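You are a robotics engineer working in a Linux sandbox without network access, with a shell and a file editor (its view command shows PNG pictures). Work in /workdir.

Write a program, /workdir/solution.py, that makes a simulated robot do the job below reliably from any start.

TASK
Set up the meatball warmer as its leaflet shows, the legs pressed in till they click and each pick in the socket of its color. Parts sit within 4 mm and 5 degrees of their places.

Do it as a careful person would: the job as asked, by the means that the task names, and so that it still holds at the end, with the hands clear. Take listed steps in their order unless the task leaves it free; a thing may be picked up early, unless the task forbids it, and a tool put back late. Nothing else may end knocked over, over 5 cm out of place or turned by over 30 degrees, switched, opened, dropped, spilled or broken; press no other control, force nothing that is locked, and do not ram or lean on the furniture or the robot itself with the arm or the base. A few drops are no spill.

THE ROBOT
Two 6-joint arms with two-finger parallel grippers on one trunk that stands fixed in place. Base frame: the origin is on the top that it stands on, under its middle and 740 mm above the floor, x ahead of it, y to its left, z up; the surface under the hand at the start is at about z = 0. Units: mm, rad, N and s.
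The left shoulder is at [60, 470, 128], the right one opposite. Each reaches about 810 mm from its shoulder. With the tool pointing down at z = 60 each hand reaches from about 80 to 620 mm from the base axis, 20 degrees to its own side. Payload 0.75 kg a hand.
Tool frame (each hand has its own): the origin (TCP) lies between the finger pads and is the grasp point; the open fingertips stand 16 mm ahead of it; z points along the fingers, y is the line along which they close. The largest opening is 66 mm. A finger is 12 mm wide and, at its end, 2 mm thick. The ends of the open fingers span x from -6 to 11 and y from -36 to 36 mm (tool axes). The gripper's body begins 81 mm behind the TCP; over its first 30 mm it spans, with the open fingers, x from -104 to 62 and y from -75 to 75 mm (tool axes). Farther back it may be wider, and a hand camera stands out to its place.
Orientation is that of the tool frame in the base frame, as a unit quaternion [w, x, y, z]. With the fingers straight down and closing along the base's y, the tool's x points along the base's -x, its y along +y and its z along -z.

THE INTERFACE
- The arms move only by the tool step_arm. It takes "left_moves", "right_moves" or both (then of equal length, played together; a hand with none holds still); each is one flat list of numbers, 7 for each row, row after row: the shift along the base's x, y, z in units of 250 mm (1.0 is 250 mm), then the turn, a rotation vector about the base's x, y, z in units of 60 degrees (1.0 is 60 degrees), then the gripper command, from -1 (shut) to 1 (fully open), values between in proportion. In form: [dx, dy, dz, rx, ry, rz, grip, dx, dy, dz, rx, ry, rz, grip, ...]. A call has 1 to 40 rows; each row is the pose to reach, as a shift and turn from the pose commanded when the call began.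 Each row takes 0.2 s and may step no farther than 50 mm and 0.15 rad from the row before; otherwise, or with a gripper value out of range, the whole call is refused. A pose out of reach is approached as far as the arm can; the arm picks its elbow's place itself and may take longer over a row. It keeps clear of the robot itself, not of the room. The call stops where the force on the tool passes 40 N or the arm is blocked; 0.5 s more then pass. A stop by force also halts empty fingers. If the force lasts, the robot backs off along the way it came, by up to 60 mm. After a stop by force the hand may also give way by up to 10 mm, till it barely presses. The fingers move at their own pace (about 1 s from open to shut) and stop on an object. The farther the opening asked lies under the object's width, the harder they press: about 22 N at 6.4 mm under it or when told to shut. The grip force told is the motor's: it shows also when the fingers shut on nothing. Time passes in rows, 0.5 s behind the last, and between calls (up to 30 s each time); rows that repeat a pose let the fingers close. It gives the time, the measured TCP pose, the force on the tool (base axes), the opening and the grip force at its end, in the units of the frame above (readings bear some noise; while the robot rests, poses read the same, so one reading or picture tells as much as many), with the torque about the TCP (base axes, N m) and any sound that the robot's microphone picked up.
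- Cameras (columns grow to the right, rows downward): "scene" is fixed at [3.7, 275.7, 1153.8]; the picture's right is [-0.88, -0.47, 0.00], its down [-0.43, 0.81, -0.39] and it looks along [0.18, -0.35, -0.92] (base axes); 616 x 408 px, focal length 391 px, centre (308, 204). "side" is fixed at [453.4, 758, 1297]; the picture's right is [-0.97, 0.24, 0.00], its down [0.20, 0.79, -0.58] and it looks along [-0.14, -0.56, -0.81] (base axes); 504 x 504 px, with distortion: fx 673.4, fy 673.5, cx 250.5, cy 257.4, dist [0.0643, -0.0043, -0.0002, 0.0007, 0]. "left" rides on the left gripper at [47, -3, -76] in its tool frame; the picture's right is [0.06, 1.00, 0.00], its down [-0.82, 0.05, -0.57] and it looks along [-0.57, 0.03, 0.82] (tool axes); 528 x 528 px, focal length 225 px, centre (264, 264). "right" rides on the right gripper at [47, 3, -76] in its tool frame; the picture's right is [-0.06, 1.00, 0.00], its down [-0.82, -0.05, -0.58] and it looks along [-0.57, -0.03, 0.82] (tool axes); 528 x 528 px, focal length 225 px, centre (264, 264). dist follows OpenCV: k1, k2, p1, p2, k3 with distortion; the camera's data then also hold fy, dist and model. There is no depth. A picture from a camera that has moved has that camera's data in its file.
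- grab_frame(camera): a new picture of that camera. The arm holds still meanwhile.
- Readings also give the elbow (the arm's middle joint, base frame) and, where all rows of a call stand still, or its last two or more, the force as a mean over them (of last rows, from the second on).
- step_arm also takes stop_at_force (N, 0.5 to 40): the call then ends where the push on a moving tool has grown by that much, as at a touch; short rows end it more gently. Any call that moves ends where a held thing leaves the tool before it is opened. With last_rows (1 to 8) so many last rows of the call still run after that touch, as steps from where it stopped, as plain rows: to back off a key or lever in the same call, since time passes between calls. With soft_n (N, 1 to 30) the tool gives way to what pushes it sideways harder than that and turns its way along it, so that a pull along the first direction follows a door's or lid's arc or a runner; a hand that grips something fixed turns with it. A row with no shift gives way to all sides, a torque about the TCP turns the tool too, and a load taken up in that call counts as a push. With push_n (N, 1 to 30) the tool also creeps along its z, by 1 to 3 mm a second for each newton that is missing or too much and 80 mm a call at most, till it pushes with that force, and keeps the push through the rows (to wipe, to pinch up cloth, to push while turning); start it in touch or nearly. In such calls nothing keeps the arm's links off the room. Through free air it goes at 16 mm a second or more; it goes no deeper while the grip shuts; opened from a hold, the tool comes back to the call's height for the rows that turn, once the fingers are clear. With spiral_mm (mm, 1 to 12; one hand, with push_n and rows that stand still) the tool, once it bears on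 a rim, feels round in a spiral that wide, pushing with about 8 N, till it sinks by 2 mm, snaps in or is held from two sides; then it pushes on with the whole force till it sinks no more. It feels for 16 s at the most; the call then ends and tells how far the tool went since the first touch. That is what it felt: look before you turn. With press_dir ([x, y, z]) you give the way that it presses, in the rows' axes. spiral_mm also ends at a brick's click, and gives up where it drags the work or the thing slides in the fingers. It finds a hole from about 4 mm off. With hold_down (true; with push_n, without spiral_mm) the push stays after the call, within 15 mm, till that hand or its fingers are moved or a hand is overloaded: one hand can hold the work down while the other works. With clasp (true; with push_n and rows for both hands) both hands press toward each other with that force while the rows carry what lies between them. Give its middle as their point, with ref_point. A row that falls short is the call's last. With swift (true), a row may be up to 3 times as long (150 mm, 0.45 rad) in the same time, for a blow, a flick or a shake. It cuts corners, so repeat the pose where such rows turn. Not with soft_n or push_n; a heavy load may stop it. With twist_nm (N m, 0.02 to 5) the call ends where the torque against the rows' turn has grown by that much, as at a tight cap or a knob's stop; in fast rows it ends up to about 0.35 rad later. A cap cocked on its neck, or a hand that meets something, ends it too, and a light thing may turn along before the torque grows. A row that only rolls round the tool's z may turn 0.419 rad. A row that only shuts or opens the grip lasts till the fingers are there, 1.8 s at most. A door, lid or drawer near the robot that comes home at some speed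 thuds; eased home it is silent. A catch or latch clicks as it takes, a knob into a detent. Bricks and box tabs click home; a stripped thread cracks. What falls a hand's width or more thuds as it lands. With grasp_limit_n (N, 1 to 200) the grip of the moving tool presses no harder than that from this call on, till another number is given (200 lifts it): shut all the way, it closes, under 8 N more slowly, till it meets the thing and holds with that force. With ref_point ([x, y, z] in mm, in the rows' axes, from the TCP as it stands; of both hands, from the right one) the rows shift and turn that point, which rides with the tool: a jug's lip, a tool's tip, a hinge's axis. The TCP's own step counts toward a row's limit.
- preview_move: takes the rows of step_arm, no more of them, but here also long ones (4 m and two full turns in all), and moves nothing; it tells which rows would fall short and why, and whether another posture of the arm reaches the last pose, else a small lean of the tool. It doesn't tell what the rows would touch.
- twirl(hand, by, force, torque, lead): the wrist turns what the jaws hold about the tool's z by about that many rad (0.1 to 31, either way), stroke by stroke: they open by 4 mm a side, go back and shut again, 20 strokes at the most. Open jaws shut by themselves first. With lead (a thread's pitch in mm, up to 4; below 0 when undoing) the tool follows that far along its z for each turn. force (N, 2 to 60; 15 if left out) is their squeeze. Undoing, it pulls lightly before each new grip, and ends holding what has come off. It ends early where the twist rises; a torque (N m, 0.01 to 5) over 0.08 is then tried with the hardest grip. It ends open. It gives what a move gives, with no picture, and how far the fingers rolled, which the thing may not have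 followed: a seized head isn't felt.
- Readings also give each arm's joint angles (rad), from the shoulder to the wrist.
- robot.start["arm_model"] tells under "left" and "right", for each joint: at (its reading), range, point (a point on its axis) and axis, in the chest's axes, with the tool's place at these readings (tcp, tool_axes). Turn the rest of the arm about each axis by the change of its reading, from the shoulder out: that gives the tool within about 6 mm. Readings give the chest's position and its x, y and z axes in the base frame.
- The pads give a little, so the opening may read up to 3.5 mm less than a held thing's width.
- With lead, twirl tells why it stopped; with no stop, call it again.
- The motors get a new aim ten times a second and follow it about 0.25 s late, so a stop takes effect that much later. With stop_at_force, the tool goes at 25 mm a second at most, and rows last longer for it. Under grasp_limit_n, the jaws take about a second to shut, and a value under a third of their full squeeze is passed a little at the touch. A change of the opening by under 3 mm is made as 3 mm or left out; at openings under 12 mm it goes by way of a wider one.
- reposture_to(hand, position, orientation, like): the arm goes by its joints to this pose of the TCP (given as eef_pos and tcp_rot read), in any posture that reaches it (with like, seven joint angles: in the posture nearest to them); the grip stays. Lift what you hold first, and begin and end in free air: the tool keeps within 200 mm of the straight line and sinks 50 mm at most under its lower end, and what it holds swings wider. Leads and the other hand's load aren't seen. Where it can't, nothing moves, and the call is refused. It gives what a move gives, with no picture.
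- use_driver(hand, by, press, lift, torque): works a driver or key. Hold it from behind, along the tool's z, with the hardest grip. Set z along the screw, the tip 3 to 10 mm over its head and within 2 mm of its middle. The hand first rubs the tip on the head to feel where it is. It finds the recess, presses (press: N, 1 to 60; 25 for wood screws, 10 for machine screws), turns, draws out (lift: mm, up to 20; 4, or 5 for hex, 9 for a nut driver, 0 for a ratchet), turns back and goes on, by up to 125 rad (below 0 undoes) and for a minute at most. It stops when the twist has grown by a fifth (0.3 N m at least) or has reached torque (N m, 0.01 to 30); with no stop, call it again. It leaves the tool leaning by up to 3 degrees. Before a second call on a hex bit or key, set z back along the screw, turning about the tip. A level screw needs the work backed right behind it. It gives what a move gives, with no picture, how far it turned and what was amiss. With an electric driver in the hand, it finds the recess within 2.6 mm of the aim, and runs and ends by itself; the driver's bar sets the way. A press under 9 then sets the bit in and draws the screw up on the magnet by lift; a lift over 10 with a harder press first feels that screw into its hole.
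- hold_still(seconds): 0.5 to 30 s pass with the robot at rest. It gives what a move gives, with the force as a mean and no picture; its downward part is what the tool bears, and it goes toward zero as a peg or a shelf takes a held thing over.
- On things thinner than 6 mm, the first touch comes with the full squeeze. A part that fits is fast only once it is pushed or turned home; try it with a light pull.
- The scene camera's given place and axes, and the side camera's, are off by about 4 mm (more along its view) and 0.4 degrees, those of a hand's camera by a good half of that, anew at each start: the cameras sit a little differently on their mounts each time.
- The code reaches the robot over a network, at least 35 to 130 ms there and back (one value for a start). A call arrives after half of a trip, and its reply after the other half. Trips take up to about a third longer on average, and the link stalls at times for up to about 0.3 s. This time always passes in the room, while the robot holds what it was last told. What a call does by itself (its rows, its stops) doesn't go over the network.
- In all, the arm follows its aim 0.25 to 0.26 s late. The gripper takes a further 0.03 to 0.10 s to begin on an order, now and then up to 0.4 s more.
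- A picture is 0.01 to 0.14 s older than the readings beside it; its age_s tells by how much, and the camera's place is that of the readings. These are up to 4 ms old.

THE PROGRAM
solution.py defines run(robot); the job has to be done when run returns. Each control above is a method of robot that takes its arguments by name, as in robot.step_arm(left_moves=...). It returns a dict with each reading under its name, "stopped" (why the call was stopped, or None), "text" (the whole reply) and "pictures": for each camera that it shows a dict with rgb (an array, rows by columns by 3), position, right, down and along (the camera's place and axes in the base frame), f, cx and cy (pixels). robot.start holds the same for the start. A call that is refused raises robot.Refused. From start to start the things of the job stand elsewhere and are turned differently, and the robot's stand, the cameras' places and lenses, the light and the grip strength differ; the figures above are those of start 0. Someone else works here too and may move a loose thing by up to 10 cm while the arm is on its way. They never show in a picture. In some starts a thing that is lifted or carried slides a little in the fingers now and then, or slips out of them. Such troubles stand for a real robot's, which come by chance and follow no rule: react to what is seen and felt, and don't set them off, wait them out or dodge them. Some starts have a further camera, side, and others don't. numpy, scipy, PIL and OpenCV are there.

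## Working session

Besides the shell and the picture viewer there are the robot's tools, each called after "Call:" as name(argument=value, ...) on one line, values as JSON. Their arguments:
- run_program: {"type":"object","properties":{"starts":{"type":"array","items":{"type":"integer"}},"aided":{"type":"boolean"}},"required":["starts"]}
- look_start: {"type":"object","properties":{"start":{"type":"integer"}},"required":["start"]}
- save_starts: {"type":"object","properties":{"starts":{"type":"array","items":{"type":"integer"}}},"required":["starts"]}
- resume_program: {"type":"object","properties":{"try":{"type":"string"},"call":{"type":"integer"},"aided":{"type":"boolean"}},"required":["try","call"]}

Start 0 reads:
clock: 0.0
left_eef_pos: [395.7, 470.1, 237.9]
left_tcp_rot: [-0.007, 0.002, 1.0, 0.002]
left_force: [0.0, 0.3, 0.5]
left_moment: [-0.03, 0.03, 0.01]
left_width: 65.9
left_gripper_force: 0.1
left_joint angles: [0.002, -0.068, 0.0, 1.618, -0.003, 1.607, -0.003]
left_elbow: [98.8, 469.9, 431.1]
right_eef_pos: [276.2, -375.9, 243.6]
right_tcp_rot: [-0.005, -0.001, 1.0, -0.003]
right_force: [0.2, 0.6, 0.8]
right_moment: [0.04, 0.0, 0.0]
right_width: 65.9
right_gripper_force: 0.0
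right_joint angles: [0.41, -0.398, 0.0, 1.916, 0.0, 1.635, 0.408]
right_elbow: [4.2, -495.3, 427.9]
chest position: [-0.1, -0.1, 128.0]
chest axes: [[1.0, 0.0004, 0.0], [-0.0004, 1.0, 0.0], [0.0, 0.0, 1.0]]
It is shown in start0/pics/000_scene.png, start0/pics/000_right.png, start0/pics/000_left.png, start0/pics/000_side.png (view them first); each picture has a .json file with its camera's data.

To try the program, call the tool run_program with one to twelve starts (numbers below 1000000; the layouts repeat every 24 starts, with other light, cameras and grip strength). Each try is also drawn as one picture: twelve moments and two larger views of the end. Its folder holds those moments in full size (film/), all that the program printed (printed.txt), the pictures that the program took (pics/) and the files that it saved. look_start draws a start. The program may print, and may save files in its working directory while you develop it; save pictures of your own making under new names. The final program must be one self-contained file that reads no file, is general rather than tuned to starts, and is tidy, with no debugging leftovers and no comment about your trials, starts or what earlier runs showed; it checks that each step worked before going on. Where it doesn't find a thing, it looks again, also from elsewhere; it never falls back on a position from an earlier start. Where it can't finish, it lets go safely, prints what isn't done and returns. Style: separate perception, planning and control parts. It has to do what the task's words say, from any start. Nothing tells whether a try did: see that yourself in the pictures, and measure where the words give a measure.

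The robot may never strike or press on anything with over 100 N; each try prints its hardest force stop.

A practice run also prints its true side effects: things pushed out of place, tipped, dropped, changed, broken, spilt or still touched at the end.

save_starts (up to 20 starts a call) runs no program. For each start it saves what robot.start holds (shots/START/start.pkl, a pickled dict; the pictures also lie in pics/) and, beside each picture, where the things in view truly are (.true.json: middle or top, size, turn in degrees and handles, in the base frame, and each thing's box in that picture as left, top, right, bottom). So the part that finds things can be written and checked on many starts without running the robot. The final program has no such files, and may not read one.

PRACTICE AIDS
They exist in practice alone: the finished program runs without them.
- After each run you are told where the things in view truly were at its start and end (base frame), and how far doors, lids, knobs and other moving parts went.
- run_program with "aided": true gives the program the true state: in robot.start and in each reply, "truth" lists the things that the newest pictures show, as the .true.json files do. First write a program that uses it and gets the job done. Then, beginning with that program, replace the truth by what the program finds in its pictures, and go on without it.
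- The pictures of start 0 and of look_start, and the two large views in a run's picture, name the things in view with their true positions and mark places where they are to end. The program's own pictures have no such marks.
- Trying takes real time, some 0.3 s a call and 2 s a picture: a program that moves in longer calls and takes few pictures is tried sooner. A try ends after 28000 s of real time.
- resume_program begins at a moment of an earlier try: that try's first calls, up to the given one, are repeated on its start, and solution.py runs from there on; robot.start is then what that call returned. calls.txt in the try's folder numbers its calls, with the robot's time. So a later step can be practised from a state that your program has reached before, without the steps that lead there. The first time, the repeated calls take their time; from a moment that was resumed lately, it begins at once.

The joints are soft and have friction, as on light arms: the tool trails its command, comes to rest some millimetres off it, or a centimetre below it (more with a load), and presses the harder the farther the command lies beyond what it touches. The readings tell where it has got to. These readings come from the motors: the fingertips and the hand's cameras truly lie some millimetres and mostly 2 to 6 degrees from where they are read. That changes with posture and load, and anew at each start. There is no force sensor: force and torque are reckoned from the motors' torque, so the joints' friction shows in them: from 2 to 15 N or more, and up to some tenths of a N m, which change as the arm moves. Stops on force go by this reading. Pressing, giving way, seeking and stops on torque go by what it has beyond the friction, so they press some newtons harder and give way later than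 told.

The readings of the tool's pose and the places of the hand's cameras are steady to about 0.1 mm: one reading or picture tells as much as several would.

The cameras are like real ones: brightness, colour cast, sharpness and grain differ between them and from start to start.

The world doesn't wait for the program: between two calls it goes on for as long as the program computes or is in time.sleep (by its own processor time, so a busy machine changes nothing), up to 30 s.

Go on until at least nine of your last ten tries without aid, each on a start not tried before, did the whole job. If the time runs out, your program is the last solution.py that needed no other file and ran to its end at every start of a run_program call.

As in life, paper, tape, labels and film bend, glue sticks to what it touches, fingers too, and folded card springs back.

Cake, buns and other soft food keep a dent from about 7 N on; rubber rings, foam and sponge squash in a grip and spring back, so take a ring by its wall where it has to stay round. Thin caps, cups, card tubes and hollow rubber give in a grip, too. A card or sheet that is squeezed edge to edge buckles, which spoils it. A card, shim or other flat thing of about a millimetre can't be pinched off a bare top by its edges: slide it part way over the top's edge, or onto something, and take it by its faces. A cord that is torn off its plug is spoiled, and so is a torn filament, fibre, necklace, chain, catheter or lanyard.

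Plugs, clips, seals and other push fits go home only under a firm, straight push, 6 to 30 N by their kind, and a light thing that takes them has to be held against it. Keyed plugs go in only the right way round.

```bash
cd /workdir; ls -laR . | head -60; cat start0/pics/*.json; nproc; free -g; python3 -V; pip list 2>/dev/null
```

```text
.:
total 16
drwxr-xr-x  4 agent agent 4096 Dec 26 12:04 .
drwxr-xr-x 22 root  root  4096 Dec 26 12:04 ..
drwxr-xr-x  2 agent agent 4096 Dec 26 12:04 pics
drwxr-xr-x  3 agent agent 4096 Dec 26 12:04 start0

./pics:
total 8
drwxr-xr-x 2 agent agent 4096 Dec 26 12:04 .
drwxr-xr-x 4 agent agent 4096 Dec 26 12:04 ..

./start0:
total 12
drwxr-xr-x 3 agent agent 4096 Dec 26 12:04 .
drwxr-xr-x 4 agent agent 4096 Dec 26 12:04 ..
drwxr-xr-x 2 agent agent 4096 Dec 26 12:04 pics

./start0/pics:
total 1412
drwxr-xr-x 2 agent agent   4096 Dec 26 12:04 .
drwxr-xr-x 3 agent agent   4096 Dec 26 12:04 ..
-rw-r--r-- 1 agent agent    194 Jan  1  1970 000_left.json
-rw-r--r-- 1 agent agent 301627 Jan  1  1970 000_left.png
-rw-r--r-- 1 agent agent    196 Jan  1  1970 000_right.json
-rw-r--r-- 1 agent agent 367056 Jan  1  1970 000_right.png
-rw-r--r-- 1 agent agent    194 Jan  1  1970 000_scene.json
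-rw-r--r-- 1 agent agent 339295 Jan  1  1970 000_scene.png
-rw-r--r-- 1 agent agent    274 Jan  1  1970 000_side.json
-rw-r--r-- 1 agent agent 406768 Jan  1  1970 000_side.png
{"position": [349.5, 466.5, 314.5], "right": [-0.0556, 0.9984, 0.0037], "down": [0.8249, 0.0439, 0.5636], "along": [0.5626, 0.0344, -0.826], "f": 224.9, "cx": 264.0, "cy": 264.0, "age_s": 0.032}{"position": [229.2, -372.2, 319.6], "right": [0.0579, 0.9983, -0.0056], "down": [0.8225, -0.0446, 0.567], "along": [0.5658, -0.0374, -0.8237], "f": 224.9, "cx": 264.0, "cy": 264.0, "age_s": 0.04}{"position": [3.7, 275.7, 1153.8], "right": [-0.8838, -0.4678, 0.0], "down": [-0.4303, 0.8129, -0.3924], "along": [0.1836, -0.3468, -0.9198], "f": 391.4, "cx": 308.0, "cy": 204.0, "age_s": 0.03}{"position": [453.4, 758.0, 1297.0], "right": [-0.9697, 0.2445, 0.0], "down": [0.1989, 0.7887, -0.5817], "along": [-0.1422, -0.5641, -0.8134], "f": 673.4, "cx": 250.5, "cy": 257.4, "fy": 673.5, "dist": [0.0643, -0.0043, -0.0002, 0.0007, 0], "model": "radial", "age_s": 0.04}2
               total        used        free      shared  buff/cache   available
Mem:               3           0           3           0           0           3
Swap:              0           0           0
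Python 3.13.15
```

View /workdir/start0/pics/000_scene.png

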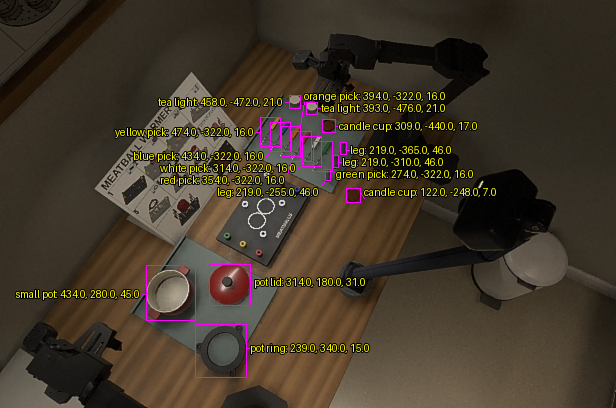

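View /workdir/start0/pics/000_right.png

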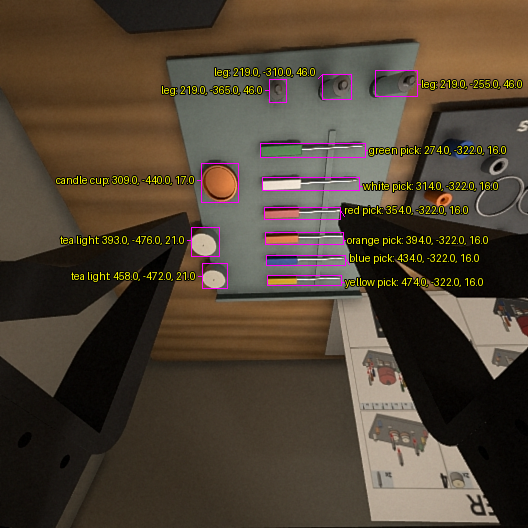

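View /workdir/start0/pics/000_left.png

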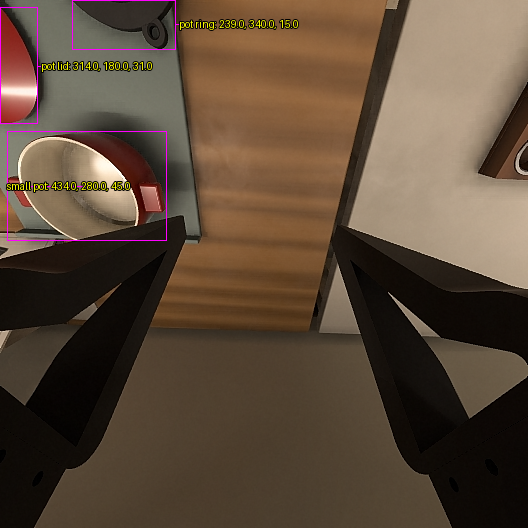

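View /workdir/start0/pics/000_side.png

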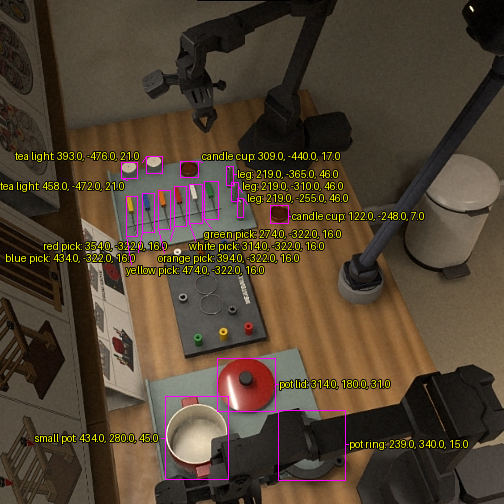

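Call:
save_starts(starts=[0,1,2,3,4,5,6,7,8,9,10,11])

```text
shots/0: start.pkl, pics/000_scene.true.json, pics/000_right.true.json, pics/000_left.true.json, pics/000_side.true.json
shots/1: start.pkl, pics/000_scene.true.json, pics/000_right.true.json, pics/000_left.true.json, pics/000_side.true.json
shots/2: start.pkl, pics/000_scene.true.json, pics/000_right.true.json, pics/000_left.true.json, pics/000_side.true.json
shots/3: start.pkl, pics/000_scene.true.json, pics/000_right.true.json, pics/000_left.true.json, pics/000_side.true.json
shots/4: start.pkl, pics/000_scene.true.json, pics/000_right.true.json, pics/000_left.true.json, pics/000_side.true.json
shots/5: start.pkl, pics/000_scene.true.json, pics/000_right.true.json, pics/000_left.true.json, pics/000_side.true.json
shots/6: start.pkl, pics/000_scene.true.json, pics/000_right.true.json, pics/000_left.true.json, pics/000_side.true.json
shots/7: start.pkl, pics/000_scene.true.json, pics/000_right.true.json, pics/000_left.true.json, pics/000_side.true.json
shots/8: start.pkl, pics/000_scene.true.json, pics/000_right.true.json, pics/000_left.true.json, pics/000_side.true.json
shots/9: start.pkl, pics/000_scene.true.json, pics/000_right.true.json, pics/000_left.true.json, pics/000_side.true.json
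shots/10: start.pkl, pics/000_scene.true.json, pics/000_right.true.json, pics/000_left.true.json, pics/000_side.true.json
shots/11: start.pkl, pics/000_scene.true.json, pics/000_right.true.json, pics/000_left.true.json, pics/000_side.true.json
```

Call:
look_start(start=1)

```text
clock: 0.0
left_eef_pos: [396.4, 470.6, 261.3]
left_tcp_rot: [-0.007, 0.0, 1.0, -0.001]
left_force: [-0.8, -0.9, -0.4]
left_moment: [0.05, 0.03, 0.02]
left_width: 66.0
left_gripper_force: 0.1
left_joint angles: [-0.003, -0.063, 0.0, 1.534, 0.002, 1.686, -0.003]
left_elbow: [101.1, 469.9, 430.8]
right_eef_pos: [291.6, -388.8, 267.3]
right_tcp_rot: [-0.006, 0.0, 1.0, -0.003]
right_force: [-0.2, -0.2, -0.9]
right_moment: [0.01, -0.03, 0.01]
right_width: 66.0
right_gripper_force: 0.0
right_joint angles: [0.339, -0.36, 0.0, 1.806, -0.002, 1.709, 0.337]
right_elbow: [13.0, -485.9, 429.9]
chest position: [0.0, 0.2, 128.2]
chest axes: [[1.0, 0.0, 0.0], [0.0, 1.0, 0.0], [0.0, 0.0, 1.0]]
pictures: runs/002_start1/pics/000_scene.png, runs/002_start1/pics/000_right.png, runs/002_start1/pics/000_left.png, runs/002_start1/pics/000_side.png
```

```bash
cd /workdir; ls -R shots/0 runs; cat shots/0/pics/000_scene.true.json; echo; python3 -c "
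import pickle
d=pickle.load(open('shots/0/start.pkl','rb'))
for k,v in d.items():
    if k=='pictures':
        for c,p in v.items(): print(c,{a:(b if a!='rgb' else b.shape) for a,b in p.items()})
    else: print(k,v)
"
```

```text
runs:
002_start1

runs/002_start1:
pics

runs/002_start1/pics:
000_left.json
000_left.png
000_right.json
000_right.png
000_scene.json
000_scene.png
000_side.json
000_side.png

shots/0:
pics
start.pkl

shots/0/pics:
000_left.json
000_left.png
000_left.true.json
000_right.json
000_right.png
000_right.true.json
000_scene.json
000_scene.png
000_scene.true.json
000_side.json
000_side.png
000_side.true.json
{"time_s": 0.0, "things": [{"name": "candle cup", "centre": [122.0, -248.0, 7.0], "size": [46.0, 46.0, 14.0], "yaw": -115.0, "tilt": 0, "foot_top_z": [0.0, 14.0], "box": [346, 188, 360, 202]}, {"name": "tea light", "centre": [393.0, -476.0, 21.0], "size": [38.0, 38.0, 21.0], "yaw": -21.0, "tilt": 0, "foot_top_z": [10.0, 31.0], "box": [306, 102, 317, 114]}, {"name": "candle cup", "centre": [309.0, -440.0, 17.0], "size": [46.0, 46.0, 14.0], "yaw": 90.0, "tilt": 0, "foot_top_z": [10.0, 24.0], "box": [322, 119, 335, 132]}, {"name": "tea light", "centre": [458.0, -472.0, 21.0], "size": [38.0, 38.0, 21.0], "yaw": -166.0, "tilt": 0, "foot_top_z": [10.0, 31.0], "box": [289, 95, 300, 108]}, {"name": "pot ring", "centre": [239.0, 340.0, 15.0], "size": [135.0, 137.0, 9.0], "yaw": -67.0, "tilt": 0, "foot_top_z": [10.0, 19.0], "box": [195, 324, 246, 377]}, {"name": "small pot", "centre": [434.0, 280.0, 45.0], "size": [157.0, 116.0, 69.0], "yaw": -90.0, "tilt": 0, "foot_top_z": [10.0, 79.0], "box": [146, 265, 195, 320]}, {"name": "pot lid", "centre": [314.0, 180.0, 31.0], "size": [118.0, 118.0, 42.0], "yaw": 90.0, "tilt": 0, "foot_top_z": [10.0, 52.0], "box":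 [209, 264, 250, 305]}, {"name": "green pick", "centre": [274.0, -322.0, 16.0], "size": [12.0, 12.0, 125.0], "yaw": -101.0, "tilt": 90, "foot_top_z": [10.0, 22.0], "box": [313, 141, 332, 171]}, {"name": "white pick", "centre": [314.0, -322.0, 16.0], "size": [12.0, 12.0, 125.0], "yaw": -101.0, "tilt": 90, "foot_top_z": [10.0, 22.0], "box": [302, 136, 321, 166]}, {"name": "red pick", "centre": [354.0, -322.0, 16.0], "size": [12.0, 12.0, 125.0], "yaw": -101.0, "tilt": 90, "foot_top_z": [10.0, 22.0], "box": [291, 131, 311, 161]}, {"name": "orange pick", "centre": [394.0, -322.0, 16.0], "size": [12.0, 12.0, 125.0], "yaw": -101.0, "tilt": 90, "foot_top_z": [10.0, 22.0], "box": [281, 126, 300, 156]}, {"name": "blue pick", "centre": [434.0, -322.0, 16.0], "size": [12.0, 12.0, 125.0], "yaw": -101.0, "tilt": 90, "foot_top_z": [10.0, 22.0], "box": [270, 122, 290, 151]}, {"name": "yellow pick", "centre": [474.0, -322.0, 16.0], "size": [12.0, 12.0, 125.0], "yaw": -101.0, "tilt": 90, "foot_top_z": [10.0, 22.0], "box": [260, 117, 280, 146]}, {"name": "leg", "centre": [219.0, -255.0, 46.0], "size": [15.0, 15.0, 71.0], "yaw": 90.0, "tilt": 0, "foot_top_z": [10.0, 81.0], "box": [325, 169, 330, 180]}, {"name": "leg", "centre": [219.0, -310.0, 46.0], "size": [15.0, 15.0, 71.0], "yaw": 90.0, "tilt": 0, "foot_top_z": [10.0, 81.0], "box": [333, 155, 338, 167]}, {"name": "leg", "centre": [219.0, -365.0, 46.0], "size": [15.0, 15.0, 71.0], "yaw": 90.0, "tilt": 0, "foot_top_z": [10.0, 81.0], "box": [340, 142, 346, 154]}]}
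stopped None
text clock: 0.0
left_eef_pos: [395.7, 470.1, 237.9]
left_tcp_rot: [-0.007, 0.002, 1.0, 0.002]
left_force: [0.0, 0.3, 0.5]
left_moment: [-0.03, 0.03, 0.01]
left_width: 65.9
left_gripper_force: 0.1
left_joint angles: [0.002, -0.068, 0.0, 1.618, -0.003, 1.607, -0.003]
left_elbow: [98.8, 469.9, 431.1]
right_eef_pos: [276.2, -375.9, 243.6]
right_tcp_rot: [-0.005, -0.001, 1.0, -0.003]
right_force: [0.2, 0.6, 0.8]
right_moment: [0.04, 0.0, 0.0]
right_width: 65.9
right_gripper_force: 0.0
right_joint angles: [0.41, -0.398, 0.0, 1.916, 0.0, 1.635, 0.408]
right_elbow: [4.2, -495.3, 427.9]
chest position: [-0.1, -0.1, 128.0]
chest axes: [[1.0, 0.0004, 0.0], [-0.0004, 1.0, 0.0], [0.0, 0.0, 1.0]]
clock 0.0
left_eef_pos [395.7, 470.1, 237.9]
left_tcp_rot [-0.007, 0.002, 1.0, 0.002]
left_force [0.0, 0.3, 0.5]
left_moment [-0.03, 0.03, 0.01]
left_width 65.9
left_gripper_force 0.1
left_joint angles [0.002, -0.068, 0.0, 1.618, -0.003, 1.607, -0.003]
left_elbow [98.8, 469.9, 431.1]
right_eef_pos [276.2, -375.9, 243.6]
right_tcp_rot [-0.005, -0.001, 1.0, -0.003]
right_force [0.2, 0.6, 0.8]
right_moment [0.04, 0.0, 0.0]
right_width 65.9
right_gripper_force 0.0
right_joint angles [0.41, -0.398, 0.0, 1.916, 0.0, 1.635, 0.408]
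right_elbow [4.2, -495.3, 427.9]
chest position [-0.1, -0.1, 128.0]
chest axes [[1.0, 0.0004, 0.0], [-0.0004, 1.0, 0.0], [0.0, 0.0, 1.0]]
scene {'position': array([   3.7,  275.7, 1153.8]), 'right': array([-0.8838, -0.4678,  0.    ]), 'down': array([-0.4303,  0.8129, -0.3924]), 'along': array([ 0.1836, -0.3468, -0.9198]), 'f': 391.4, 'cx': 308.0, 'cy': 204.0, 'age_s': 0.03, 'rgb': (408, 616, 3)}
right {'position': array([ 229.2, -372.2,  319.6]), 'right': array([ 0.0579,  0.9983, -0.0056]), 'down': array([ 0.8225, -0.0446,  0.567 ]), 'along': array([ 0.5658, -0.0374, -0.8237]), 'f': 224.9, 'cx': 264.0, 'cy': 264.0, 'age_s': 0.04, 'rgb': (528, 528, 3)}
left {'position': array([349.5, 466.5, 314.5]), 'right': array([-0.0556,  0.9984,  0.0037]), 'down': array([0.8249, 0.0439, 0.5636]), 'along': array([ 0.5626,  0.0344, -0.826 ]), 'f': 224.9, 'cx': 264.0, 'cy': 264.0, 'age_s': 0.032, 'rgb': (528, 528, 3)}
side {'position': array([ 453.4,  758. , 1297. ]), 'right': array([-0.9697,  0.2445,  0.    ]), 'down': array([ 0.1989,  0.7887, -0.5817]), 'along': array([-0.1422, -0.5641, -0.8134]), 'f': 673.4, 'cx': 250.5, 'cy': 257.4, 'fy': 673.5, 'dist': array([ 0.0643, -0.0043, -0.0002,  0.0007,  0.    ]), 'model': 'radial', 'age_s': 0.04, 'rgb': (504, 504, 3)}
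arm_model {'left': {'at': [0.00209, -0.06859, 0.0, 1.61844, -0.00279, 1.60675, -0.00279], 'range': [[-3.05433, 3.05433], [-1.81514, 1.22173], [0.0, 0.0], [0.03491, 3.10669], [-3.05433, 3.05433], [-1.8326, 2.19911], [-3.05433, 3.05433]], 'point': [[60.0, 470.0, -48.0], [60.0, 470.0, 0.0], [60.0, 470.0, 0.0], [98.8, 469.9, 303.4], [298.8, 469.5, 307.6], [398.8, 469.3, 309.7], [397.2, 469.6, 205.0]], 'axis': [[0.0, 0.0, -1.0], [0.002, 1.0, 0.0], [0.0, 0.0, 0.0], [0.002, 1.0, 0.0], [-0.9998, 0.002, -0.021], [0.002, 1.0, 0.0028], [0.015, -0.0029, 0.9999]], 'slides': [False, False, False, False, False, False, False], 'tcp': [395.9, 469.9, 110.0], 'tool_axes': [[-0.9999, 0.004, 0.0142], [0.004, 1.0, 0.0028], [-0.0142, 0.0029, -0.9999]]}, 'right': {'at': [0.41085, -0.39811, 0.0, 1.9162, 0.0, 1.6359, 0.40806], 'range': [[-3.05433, 3.05433], [-1.81514, 1.22173], [0.0, 0.0], [0.03491, 3.10669], [-3.05433, 3.05433], [-1.8326, 2.19911], [-3.05433, 3.05433]], 'point': [[60.0, -470.0, -48.0], [60.0, -470.0, 0.0], [60.0, -470.0, 0.0], [3.7, -494.5, 299.7], [186.8, -414.8, 310.2], [278.3, -374.9, 315.5], [277.2, -375.4, 210.7]], 'axis': [[0.0, 0.0, 1.0], [-0.3994, 0.9168, 0.0], [0.0, 0.0, 0.0], [-0.3994, 0.9168, 0.0], [0.9155, 0.3989, 0.0527], [-0.3994, 0.9168, -0.0001], [-0.0113, -0.005, -0.9999]], 'slides': [False, False, False, False, False, False, False], 'tcp': [276.2, -375.9, 115.7], 'tool_axes': [[-0.9999, -0.0019, 0.0105], [-0.002, 1.0, -0.005], [-0.0105, -0.005, -0.9999]]}}
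```

View /workdir/runs/002_start1/pics/000_scene.png

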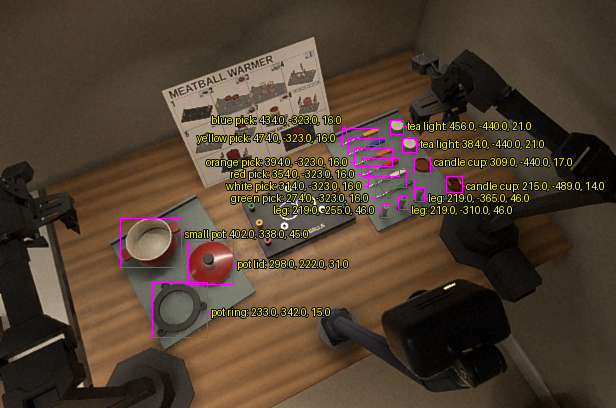

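Call:
save_starts(starts=[12,13,14,15,16,17,18,19,20,21,22,23])

```text
shots/12: start.pkl, pics/000_scene.true.json, pics/000_right.true.json, pics/000_left.true.json, pics/000_side.true.json
shots/13: start.pkl, pics/000_scene.true.json, pics/000_right.true.json, pics/000_left.true.json, pics/000_side.true.json
shots/14: start.pkl, pics/000_scene.true.json, pics/000_right.true.json, pics/000_left.true.json, pics/000_side.true.json
shots/15: start.pkl, pics/000_scene.true.json, pics/000_right.true.json, pics/000_left.true.json, pics/000_side.true.json
shots/16: start.pkl, pics/000_scene.true.json, pics/000_right.true.json, pics/000_left.true.json, pics/000_side.true.json
shots/17: start.pkl, pics/000_scene.true.json, pics/000_right.true.json, pics/000_left.true.json, pics/000_side.true.json
shots/18: start.pkl, pics/000_scene.true.json, pics/000_right.true.json, pics/000_left.true.json, pics/000_side.true.json
shots/19: start.pkl, pics/000_scene.true.json, pics/000_right.true.json, pics/000_left.true.json, pics/000_side.true.json
shots/20: start.pkl, pics/000_scene.true.json, pics/000_right.true.json, pics/000_left.true.json, pics/000_side.true.json
shots/21: start.pkl, pics/000_scene.true.json, pics/000_right.true.json, pics/000_left.true.json, pics/000_side.true.json
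shots/22: start.pkl, pics/000_scene.true.json, pics/000_right.true.json, pics/000_left.true.json, pics/000_side.true.json
shots/23: start.pkl, pics/000_scene.true.json, pics/000_right.true.json, pics/000_left.true.json, pics/000_side.true.json
```

```bash
cd /workdir; mkdir -p tmp; cat > tools.py <<'E'
import cv2, numpy as np, pickle, json, glob, os
def montage(files, cols, out, scale=1.0, labels=None):
    ims=[cv2.imread(f) if isinstance(f,str) else f for f in files]
    h=max(i.shape[0] for i in ims); w=max(i.shape[1] for i in ims)
    rows=(len(ims)+cols-1)//cols
    M=np.zeros((rows*h,cols*w,3),np.uint8)
    for k,i in enumerate(ims):
        i=i.copy()
        if labels: cv2.putText(i,str(labels[k]),(5,20),0,0.7,(0,255,255),2)
        M[k//cols*h:k//cols*h+i.shape[0],k%cols*w:k%cols*w+i.shape[1]]=i
    if scale!=1: M=cv2.resize(M,None,fx=scale,fy=scale,interpolation=cv2.INTER_AREA if scale<1 else cv2.INTER_CUBIC)
    cv2.imwrite(out,M)
E
python3 -c "
from tools import *
montage([f'shots/{i}/pics/000_scene.png' for i in range(12)],3,'tmp/m.png',labels=range(12))
"
```

```text
(no output)
```

View /workdir/tmp/m.png

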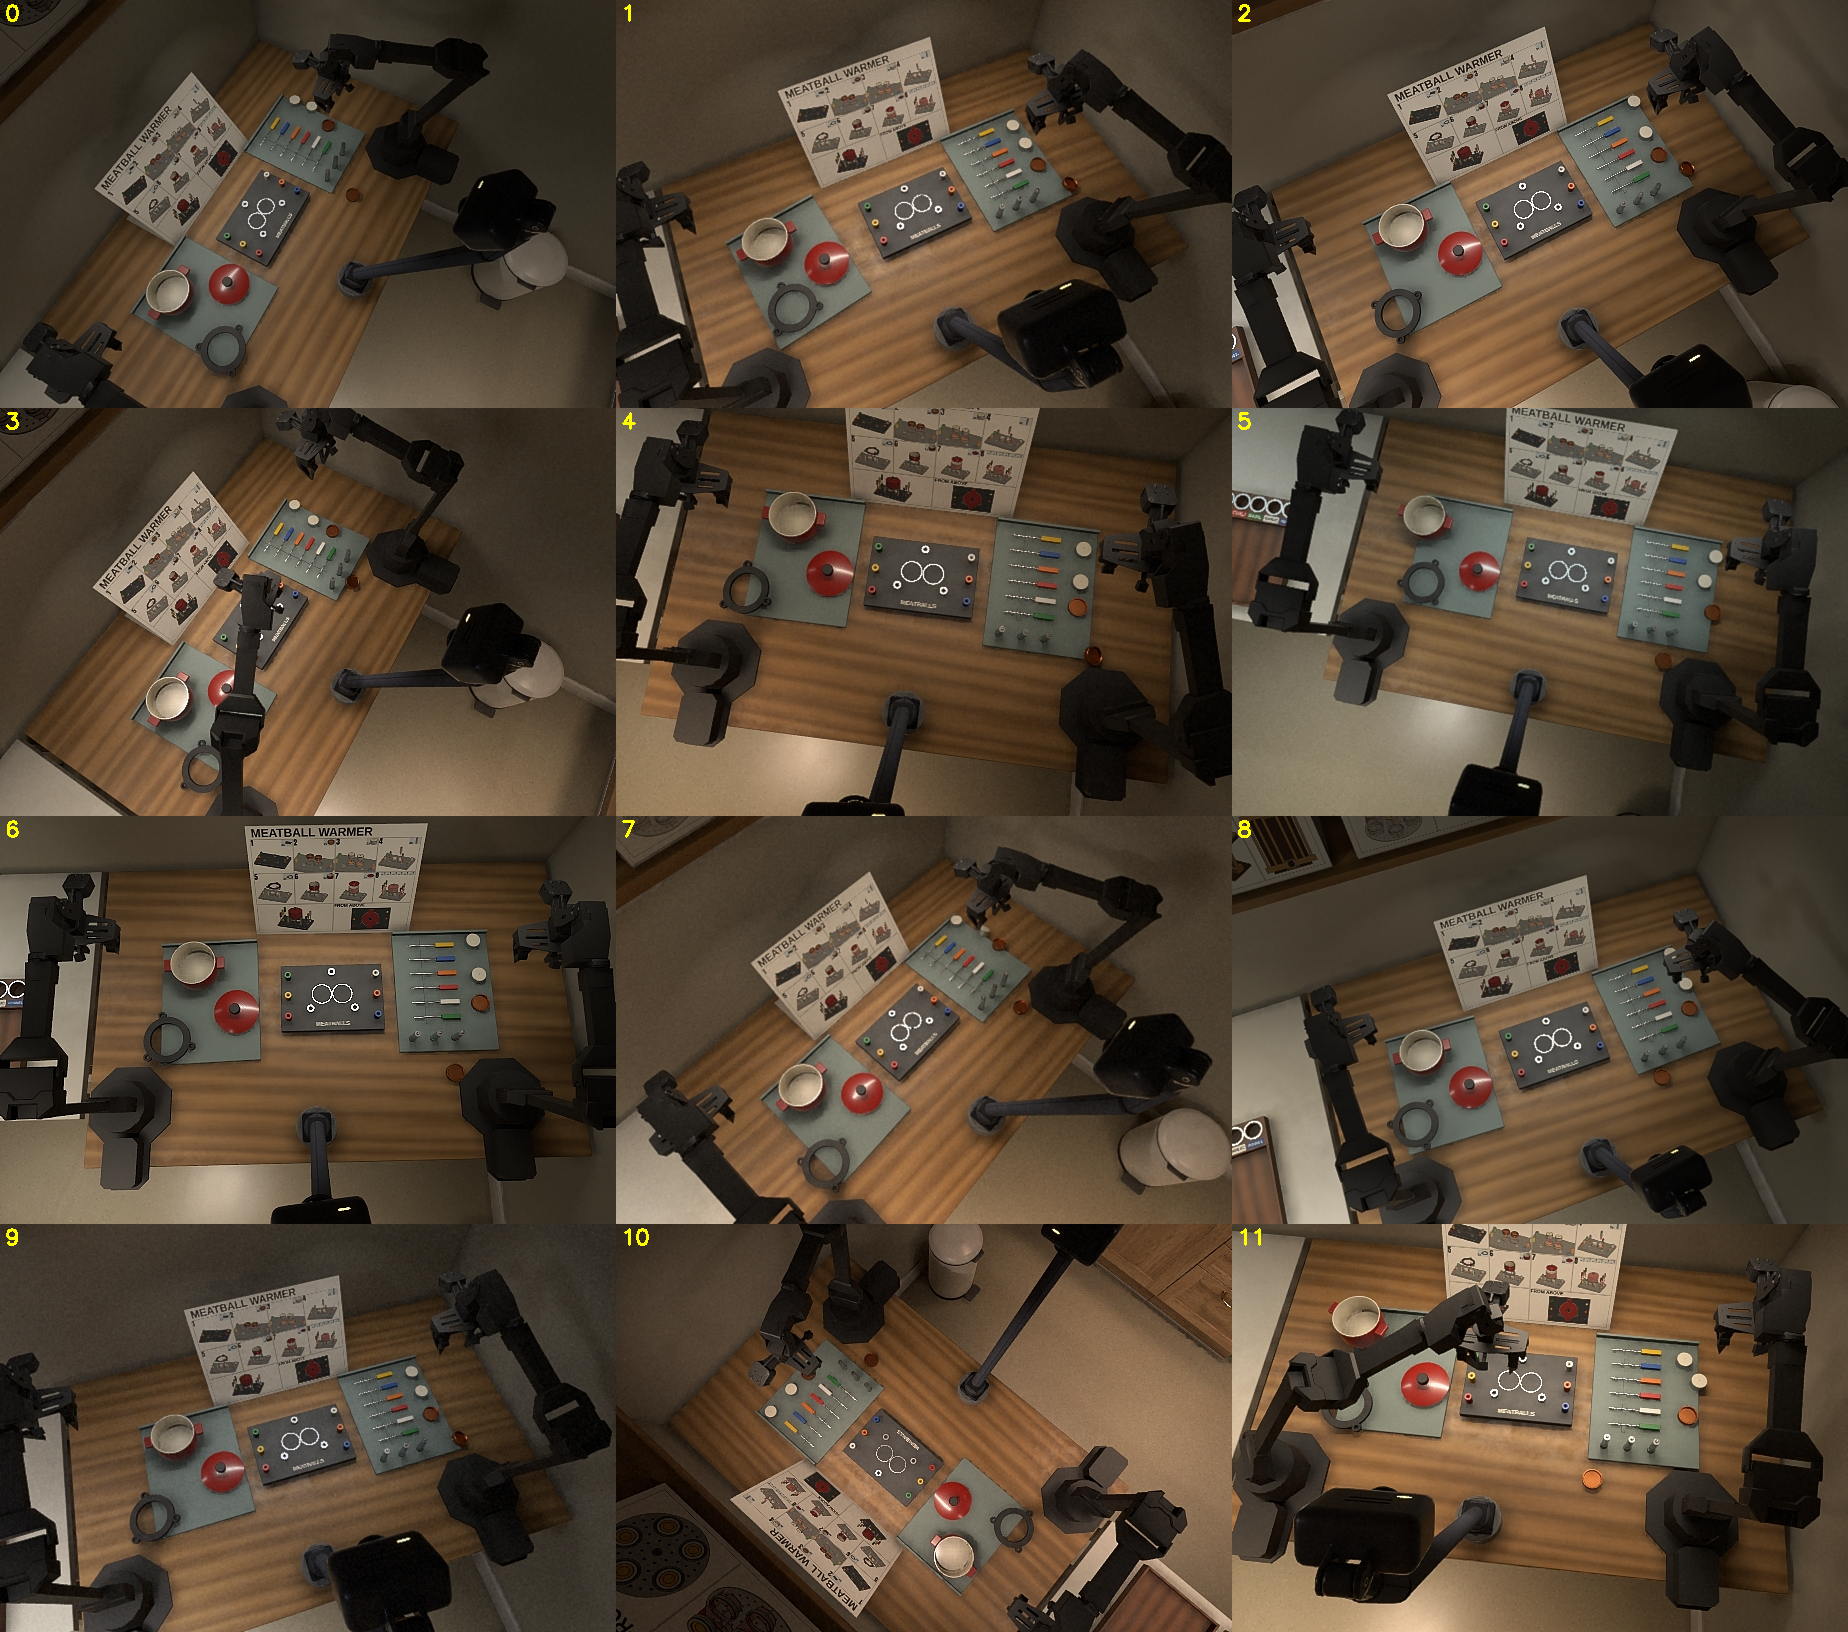

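```bash
cd /workdir; python3 -c "
from tools import *
montage([f'shots/{i}/pics/000_scene.png' for i in range(12,24)],3,'tmp/m.png',labels=range(12,24))
for s in range(24):
    T={}
    for f in sorted(glob.glob(f'shots/{s}/pics/*.true.json')):
        for t in json.load(open(f))['things']:
            T[(t['name'],tuple(t['centre']))]=t
    d=pickle.load(open(f'shots/{s}/start.pkl','rb'))
    print(s,list(d['pictures']),d['left_eef_pos'],d['right_eef_pos'],d['pictures']['scene']['rgb'].shape,d['pictures']['scene']['f'],'dist' in d['pictures']['scene'],d['pictures']['left']['f'],d['pictures']['left']['rgb'].shape)
    print('   ',' | '.join(f'{k[0]} {[int(x) for x in k[1]]} {int(t[\"yaw\"])}'+(f' T{t[\"tilt\"]}' if t['tilt'] not in(0,90) else '') for k,t in sorted(T.items()) if k[0] not in('white pick','red pick','orange pick','blue pick')))
"
```

```text
0 ['scene', 'right', 'left', 'side'] [395.7, 470.1, 237.9] [276.2, -375.9, 243.6] (408, 616, 3) 391.4 False 224.9 (528, 528, 3)
    candle cup [122, -248, 7] -115 | candle cup [309, -440, 17] 90 | green pick [274, -322, 16] -101 | leg [219, -365, 46] 90 | leg [219, -310, 46] 90 | leg [219, -255, 46] 90 | pot lid [314, 180, 31] 90 | pot ring [239, 340, 15] -67 | small pot [434, 280, 45] -90 | tea light [393, -476, 21] -21 | tea light [458, -472, 21] -166 | yellow pick [474, -322, 16] -101
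1 ['scene', 'right', 'left', 'side'] [396.4, 470.6, 261.3] [291.6, -388.8, 267.3] (408, 616, 3) 425.2 False 224.9 (528, 528, 3)
    candle cup [215, -489, 14] 105 T21 | candle cup [309, -440, 17] 90 | green pick [274, -323, 16] -103 | leg [219, -365, 46] 90 | leg [219, -310, 46] 90 | leg [219, -255, 46] 90 | pot lid [298, 222, 31] 98 | pot ring [233, 342, 15] -82 | small pot [402, 338, 45] -82 | tea light [384, -440, 21] 90 | tea light [456, -440, 21] 90 | yellow pick [474, -323, 16] -103
2 ['scene', 'right', 'left', 'side'] [396.6, 470.0, 267.7] [338.2, -412.2, 271.8] (408, 616, 3) 441.1 False 224.9 (528, 528, 3)
    candle cup [236, -487, 15] 35 T22 | candle cup [309, -440, 17] 90 | green pick [274, -323, 16] -102 | leg [219, -365, 46] 90 | leg [219, -310, 46] 90 | leg [219, -255, 46] 90 | pot lid [314, 180, 31] 90 | pot ring [254, 391, 13] -46 T9 | small pot [434, 280, 45] -90 | tea light [384, -440, 21] 90 | tea light [487, -464, 21] 150 | yellow pick [474, -323, 16] -102
3 ['scene', 'right', 'left', 'side'] [288.5, -4.9, 217.6] [369.5, -436.2, 289.5] (408, 616, 3) 394.1 False 224.9 (528, 528, 3)
    candle cup [150, -305, 13] -107 T16 | candle cup [298, -438, 17] 93 | green pick [257, -322, 16] -101 | leg [199, -257, 46] 93 | leg [202, -312, 46] 93 | leg [204, -367, 46] 93 | pot lid [295, 186, 31] 92 | pot ring [233, 402, 12] -19 T7 | small pot [411, 291, 45] -88 | tea light [373, -434, 21] 93 | tea light [460, -455, 21] 61 | yellow pick [457, -312, 16] -101
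4 ['scene', 'right', 'left', 'side'] [395.4, 469.6, 203.3] [311.7, -385.1, 319.8] (408, 616, 3) 475.9 False 224.9 (528, 528, 3)
    candle cup [191, -435, 15] 168 T22 | candle cup [305, -389, 17] 89 | green pick [271, -271, 16] -104 | leg [216, -313, 46] 89 | leg [217, -258, 46] 89 | leg [217, -203, 46] 89 | pot lid [314, 230, 31] 90 | pot ring [241, 437, 13] 38 T9 | small pot [434, 330, 45] -90 | tea light [367, -389, 21] 12 | tea light [452, -391, 21] 89 | yellow pick [471, -274, 16] -104
5 ['scene', 'right', 'left', 'side'] [396.8, 469.7, 268.1] [358.1, -436.6, 273.5] (408, 616, 3) 417.6 False 224.9 (528, 528, 3)
    candle cup [141, -361, 7] -178 | candle cup [301, -478, 17] -53 | green pick [274, -323, 16] -101 | leg [219, -365, 46] 90 | leg [219, -310, 46] 90 | leg [219, -255, 46] 90 | pot lid [298, 202, 31] 90 | pot ring [235, 363, 15] 12 | small pot [415, 375, 45] 84 | tea light [384, -440, 21] 90 | tea light [462, -462, 21] -60 | yellow pick [474, -323, 16] -101
6 ['scene', 'right', 'left', 'side'] [395.8, 470.6, 237.8] [349.1, -477.7, 243.6] (408, 616, 3) 457.6 False 224.9 (528, 528, 3)
    candle cup [128, -359, 7] 95 | candle cup [309, -440, 17] 90 | green pick [274, -322, 16] -101 | leg [219, -365, 46] 90 | leg [219, -310, 46] 90 | leg [219, -255, 46] 90 | pot lid [301, 203, 31] 92 | pot ring [229, 375, 15] 164 | small pot [418, 306, 45] -88 | tea light [384, -440, 21] 90 | tea light [481, -435, 21] -142 | yellow pick [474, -322, 16] -101
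7 ['scene', 'right', 'left', 'side'] [396.3, 469.7, 256.1] [321.1, -356.7, 261.9] (408, 616, 3) 409.7 False 224.9 (528, 528, 3)
    candle cup [129, -340, 7] 2 | candle cup [321, -478, 17] 100 | green pick [274, -323, 16] -100 | leg [219, -365, 46] 90 | leg [219, -310, 46] 90 | leg [219, -255, 46] 90 | pot lid [296, 179, 31] 91 | pot ring [233, 364, 15] -172 | small pot [415, 280, 45] -89 | tea light [394, -487, 18] -170 T31 | tea light [487, -454, 21] 128 | yellow pick [474, -323, 16] -100
8 ['scene', 'right', 'left', 'side'] [396.3, 470.6, 285.7] [301.4, -330.4, 291.7] (408, 616, 3) 560.5 False 224.9 (528, 528, 3)
    candle cup [144, -249, 7] 62 | candle cup [303, -405, 17] 91 | green pick [265, -288, 16] -99 | leg [209, -222, 46] 91 | leg [210, -277, 46] 91 | leg [212, -332, 46] 91 | pot lid [295, 257, 31] 87 | pot ring [250, 434, 15] -20 | small pot [419, 351, 45] -93 | tea light [374, -423, 21] 163 | tea light [479, -422, 21] -116 | yellow pick [465, -283, 16] -99
9 ['scene', 'right', 'left', 'side'] [396.4, 470.1, 294.3] [346.6, -431.9, 300.9] (408, 616, 3) 420.5 False 224.9 (528, 528, 3)
    candle cup [213, -486, 15] -163 T23 | candle cup [309, -440, 17] 90 | green pick [274, -322, 16] -103 | leg [219, -365, 46] 90 | leg [219, -310, 46] 90 | leg [219, -255, 46] 90 | pot lid [314, 180, 31] 90 | pot ring [252, 383, 14] -80 T9 | small pot [434, 280, 45] -90 | tea light [384, -440, 21] 90 | tea light [456, -440, 21] 90 | yellow pick [474, -322, 16] -103
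10 ['scene', 'right', 'left', 'side'] [396.2, 469.4, 251.1] [291.6, -369.2, 257.6] (408, 616, 3) 374.2 False 224.9 (528, 528, 3)
    candle cup [141, -317, 7] -138 | candle cup [309, -440, 17] 90 | green pick [274, -323, 16] -101 | leg [219, -365, 46] 90 | leg [219, -310, 46] 90 | leg [219, -255, 46] 90 | pot lid [314, 180, 31] 90 | pot ring [256, 369, 15] -159 | small pot [434, 280, 45] -90 | tea light [384, -440, 21] 90 | tea light [479, -439, 21] 21 | yellow pick [474, -323, 16] -101
11 ['scene', 'right', 'left', 'side'] [288.8, -5.8, 213.7] [340.7, -483.8, 273.4] (408, 616, 3) 487.2 False 224.9 (528, 528, 3)
    candle cup [121, -242, 7] -57 | candle cup [298, -458, 17] -72 | green pick [259, -330, 16] -100 | leg [204, -373, 46] 90 | leg [204, -318, 46] 90 | leg [204, -263, 46] 90 | pot lid [314, 180, 31] 90 | pot ring [248, 355, 15] -116 | small pot [449, 362, 45] -111 | tea light [387, -482, 21] 89 | tea light [442, -447, 21] 90 | yellow pick [459, -329, 16] -100
12 ['scene', 'right', 'left', 'side'] [396.5, 469.3, 259.5] [372.0, -441.2, 264.7] (408, 616, 3) 501.4 False 224.9 (528, 528, 3)
    candle cup [157, -243, 12] -107 T14 | candle cup [302, -480, 16] -168 T27 | green pick [268, -319, 16] -104 | leg [212, -361, 46] 90 | leg [213, -306, 46] 90 | leg [213, -251, 46] 90 | pot lid [304, 196, 31] 87 | pot ring [264, 362, 15] -176 | small pot [429, 290, 45] -93 | tea light [377, -437, 21] 90 | tea light [468, -474, 21] -109 | yellow pick [468, -321, 16] -104
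13 ['scene', 'right', 'left', 'side'] [288.5, -3.8, 216.3] [274.4, -315.4, 319.7] (408, 616, 3) 531.2 False 224.9 (528, 528, 3)
    candle cup [139, -268, 7] -39 | candle cup [309, -440, 17] 90 | green pick [274, -323, 16] -101 | leg [219, -365, 46] 90 | leg [219, -310, 46] 90 | leg [219, -255, 46] 90 | pot lid [314, 180, 31] 90 | pot ring [163, 291, 12] 81 T7 | small pot [368, 391, 43] -97 T14 | tea light [402, -424, 21] -168 | tea light [463, -430, 21] 122 | yellow pick [474, -323, 16] -101
14 ['scene', 'right', 'left', 'side'] [396.4, 469.9, 270.4] [355.7, -461.7, 276.4] (408, 616, 3) 488.6 False 224.9 (528, 528, 3)
    candle cup [188, -524, 17] -151 | candle cup [302, -532, 16] 91 T26 | green pick [268, -370, 16] -105 | leg [212, -411, 46] 89 | leg [213, -356, 46] 89 | leg [214, -301, 46] 89 | pot lid [301, 150, 31] 104 | pot ring [209, 287, 15] 15 | small pot [393, 276, 45] -76 | tea light [373, -523, 21] -95 | tea light [430, -527, 21] 171 | yellow pick [468, -374, 16] -105
15 ['scene', 'right', 'left', 'side'] [396.2, 470.9, 268.3] [265.8, -365.5, 273.1] (408, 616, 3) 283.3 False 224.9 (528, 528, 3)
    candle cup [135, -274, 7] 41 | candle cup [327, -454, 17] -63 | green pick [274, -322, 16] -100 | leg [219, -365, 46] 90 | leg [219, -310, 46] 90 | leg [219, -255, 46] 90 | pot lid [300, 171, 31] 91 | pot ring [180, 339, 13] 1 T9 | small pot [419, 272, 45] -89 | tea light [402, -486, 18] 85 T32 | tea light [473, -463, 21] 20 | yellow pick [474, -322, 16] -100
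16 ['scene', 'right', 'left', 'side'] [395.2, 469.9, 203.1] [357.7, -424.9, 326.9] (408, 616, 3) 507.5 False 224.9 (528, 528, 3)
    candle cup [134, -300, 7] -63 | candle cup [309, -440, 17] 90 | green pick [274, -322, 16] -101 | leg [219, -365, 46] 90 | leg [219, -310, 46] 90 | leg [219, -255, 46] 90 | pot lid [300, 181, 31] 88 | pot ring [271, 392, 13] -16 T8 | small pot [423, 278, 45] -92 | tea light [384, -440, 21] 90 | tea light [448, -447, 21] 129 | yellow pick [474, -322, 16] -101
17 ['scene', 'right', 'left', 'side'] [395.0, 470.2, 203.6] [316.4, -449.6, 317.9] (408, 616, 3) 398.2 False 224.9 (528, 528, 3)
    candle cup [134, -247, 7] -88 | candle cup [306, -412, 17] 2 | green pick [274, -272, 16] -101 | leg [219, -315, 46] 90 | leg [219, -260, 46] 90 | leg [219, -205, 46] 90 | pot lid [314, 230, 31] 90 | pot ring [260, 401, 15] -149 | small pot [434, 330, 45] -90 | tea light [392, -425, 21] 150 | tea light [456, -390, 21] 90 | yellow pick [474, -272, 16] -101
18 ['scene', 'right', 'left', 'side'] [395.2, 469.6, 203.3] [295.1, -411.9, 319.0] (408, 616, 3) 489.2 False 224.9 (528, 528, 3)
    candle cup [206, -452, 17] 102 | candle cup [309, -440, 17] 90 | green pick [274, -322, 16] -104 | leg [219, -365, 46] 90 | leg [219, -310, 46] 90 | leg [219, -255, 46] 90 | pot lid [295, 199, 31] -150 | pot ring [116, 279, 11] 74 T6 | small pot [410, 357, 45] -10 | tea light [384, -440, 21] 90 | tea light [454, -431, 21] -86 | yellow pick [474, -322, 16] -104
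19 ['scene', 'right', 'left', 'side'] [396.2, 470.8, 287.7] [298.2, -395.5, 294.4] (408, 616, 3) 471.0 False 224.9 (528, 528, 3)
    candle cup [241, -440, 14] -114 T20 | candle cup [309, -390, 17] 90 | green pick [274, -272, 16] -102 | leg [219, -315, 46] 90 | leg [219, -260, 46] 90 | leg [219, -205, 46] 90 | pot lid [303, 235, 31] 88 | pot ring [245, 425, 15] 146 | small pot [442, 416, 45] -122 | tea light [384, -390, 21] 90 | tea light [447, -427, 21] -88 | yellow pick [474, -272, 16] -102
20 ['scene', 'right', 'left', 'side'] [395.6, 469.2, 238.3] [335.2, -427.0, 244.0] (408, 616, 3) 506.2 False 224.9 (528, 528, 3)
    candle cup [139, -346, 7] 139 | candle cup [309, -440, 17] 90 | green pick [274, -323, 16] -102 | leg [219, -365, 46] 90 | leg [219, -310, 46] 90 | leg [219, -255, 46] 90 | pot lid [308, 182, 31] 92 | pot ring [216, 370, 15] -173 T9 | small pot [425, 369, 45] 73 | tea light [384, -440, 21] 90 | tea light [441, -461, 21] 109 | yellow pick [474, -323, 16] -102
21 ['scene', 'right', 'left', 'side'] [394.9, 471.2, 203.2] [303.0, -393.5, 313.0] (408, 616, 3) 505.6 False 224.9 (528, 528, 3)
    candle cup [171, -232, 13] 2 T18 | candle cup [309, -485, 15] -77 T24 | green pick [274, -322, 16] -104 | leg [219, -365, 46] 90 | leg [219, -310, 46] 90 | leg [219, -255, 46] 90 | pot lid [300, 183, 31] 89 | pot ring [158, 307, 13] 0 T7 | small pot [387, 366, 45] -35 | tea light [375, -474, 21] -169 | tea light [487, -447, 21] 64 | yellow pick [474, -322, 16] -104
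22 ['scene', 'right', 'left', 'side'] [288.9, -6.2, 216.3] [284.4, -365.7, 326.8] (408, 616, 3) 364.4 False 224.9 (528, 528, 3)
    candle cup [138, -311, 7] 106 | candle cup [309, -440, 17] 90 | green pick [274, -322, 16] -101 | leg [219, -365, 46] 90 | leg [219, -310, 46] 90 | leg [219, -255, 46] 90 | pot lid [304, 178, 31] 89 | pot ring [135, 203, 11] -88 T5 | small pot [319, 388, 43] -17 T14 | tea light [384, -451, 21] 93 | tea light [476, -441, 21] -55 | yellow pick [474, -322, 16] -101
23 ['scene', 'right', 'left', 'side'] [395.7, 471.0, 235.7] [283.5, -396.9, 241.2] (408, 616, 3) 460.2 False 224.9 (528, 528, 3)
    candle cup [249, -459, 17] 4 | candle cup [309, -440, 17] 90 | green pick [274, -322, 16] -104 | leg [219, -365, 46] 90 | leg [219, -310, 46] 90 | leg [219, -255, 46] 90 | pot lid [308, 200, 31] 89 | pot ring [262, 329, 15] -91 | small pot [445, 383, 45] -20 | tea light [369, -460, 21] -112 | tea light [479, -486, 18] 29 T32 | yellow pick [474, -322, 16] -104
```

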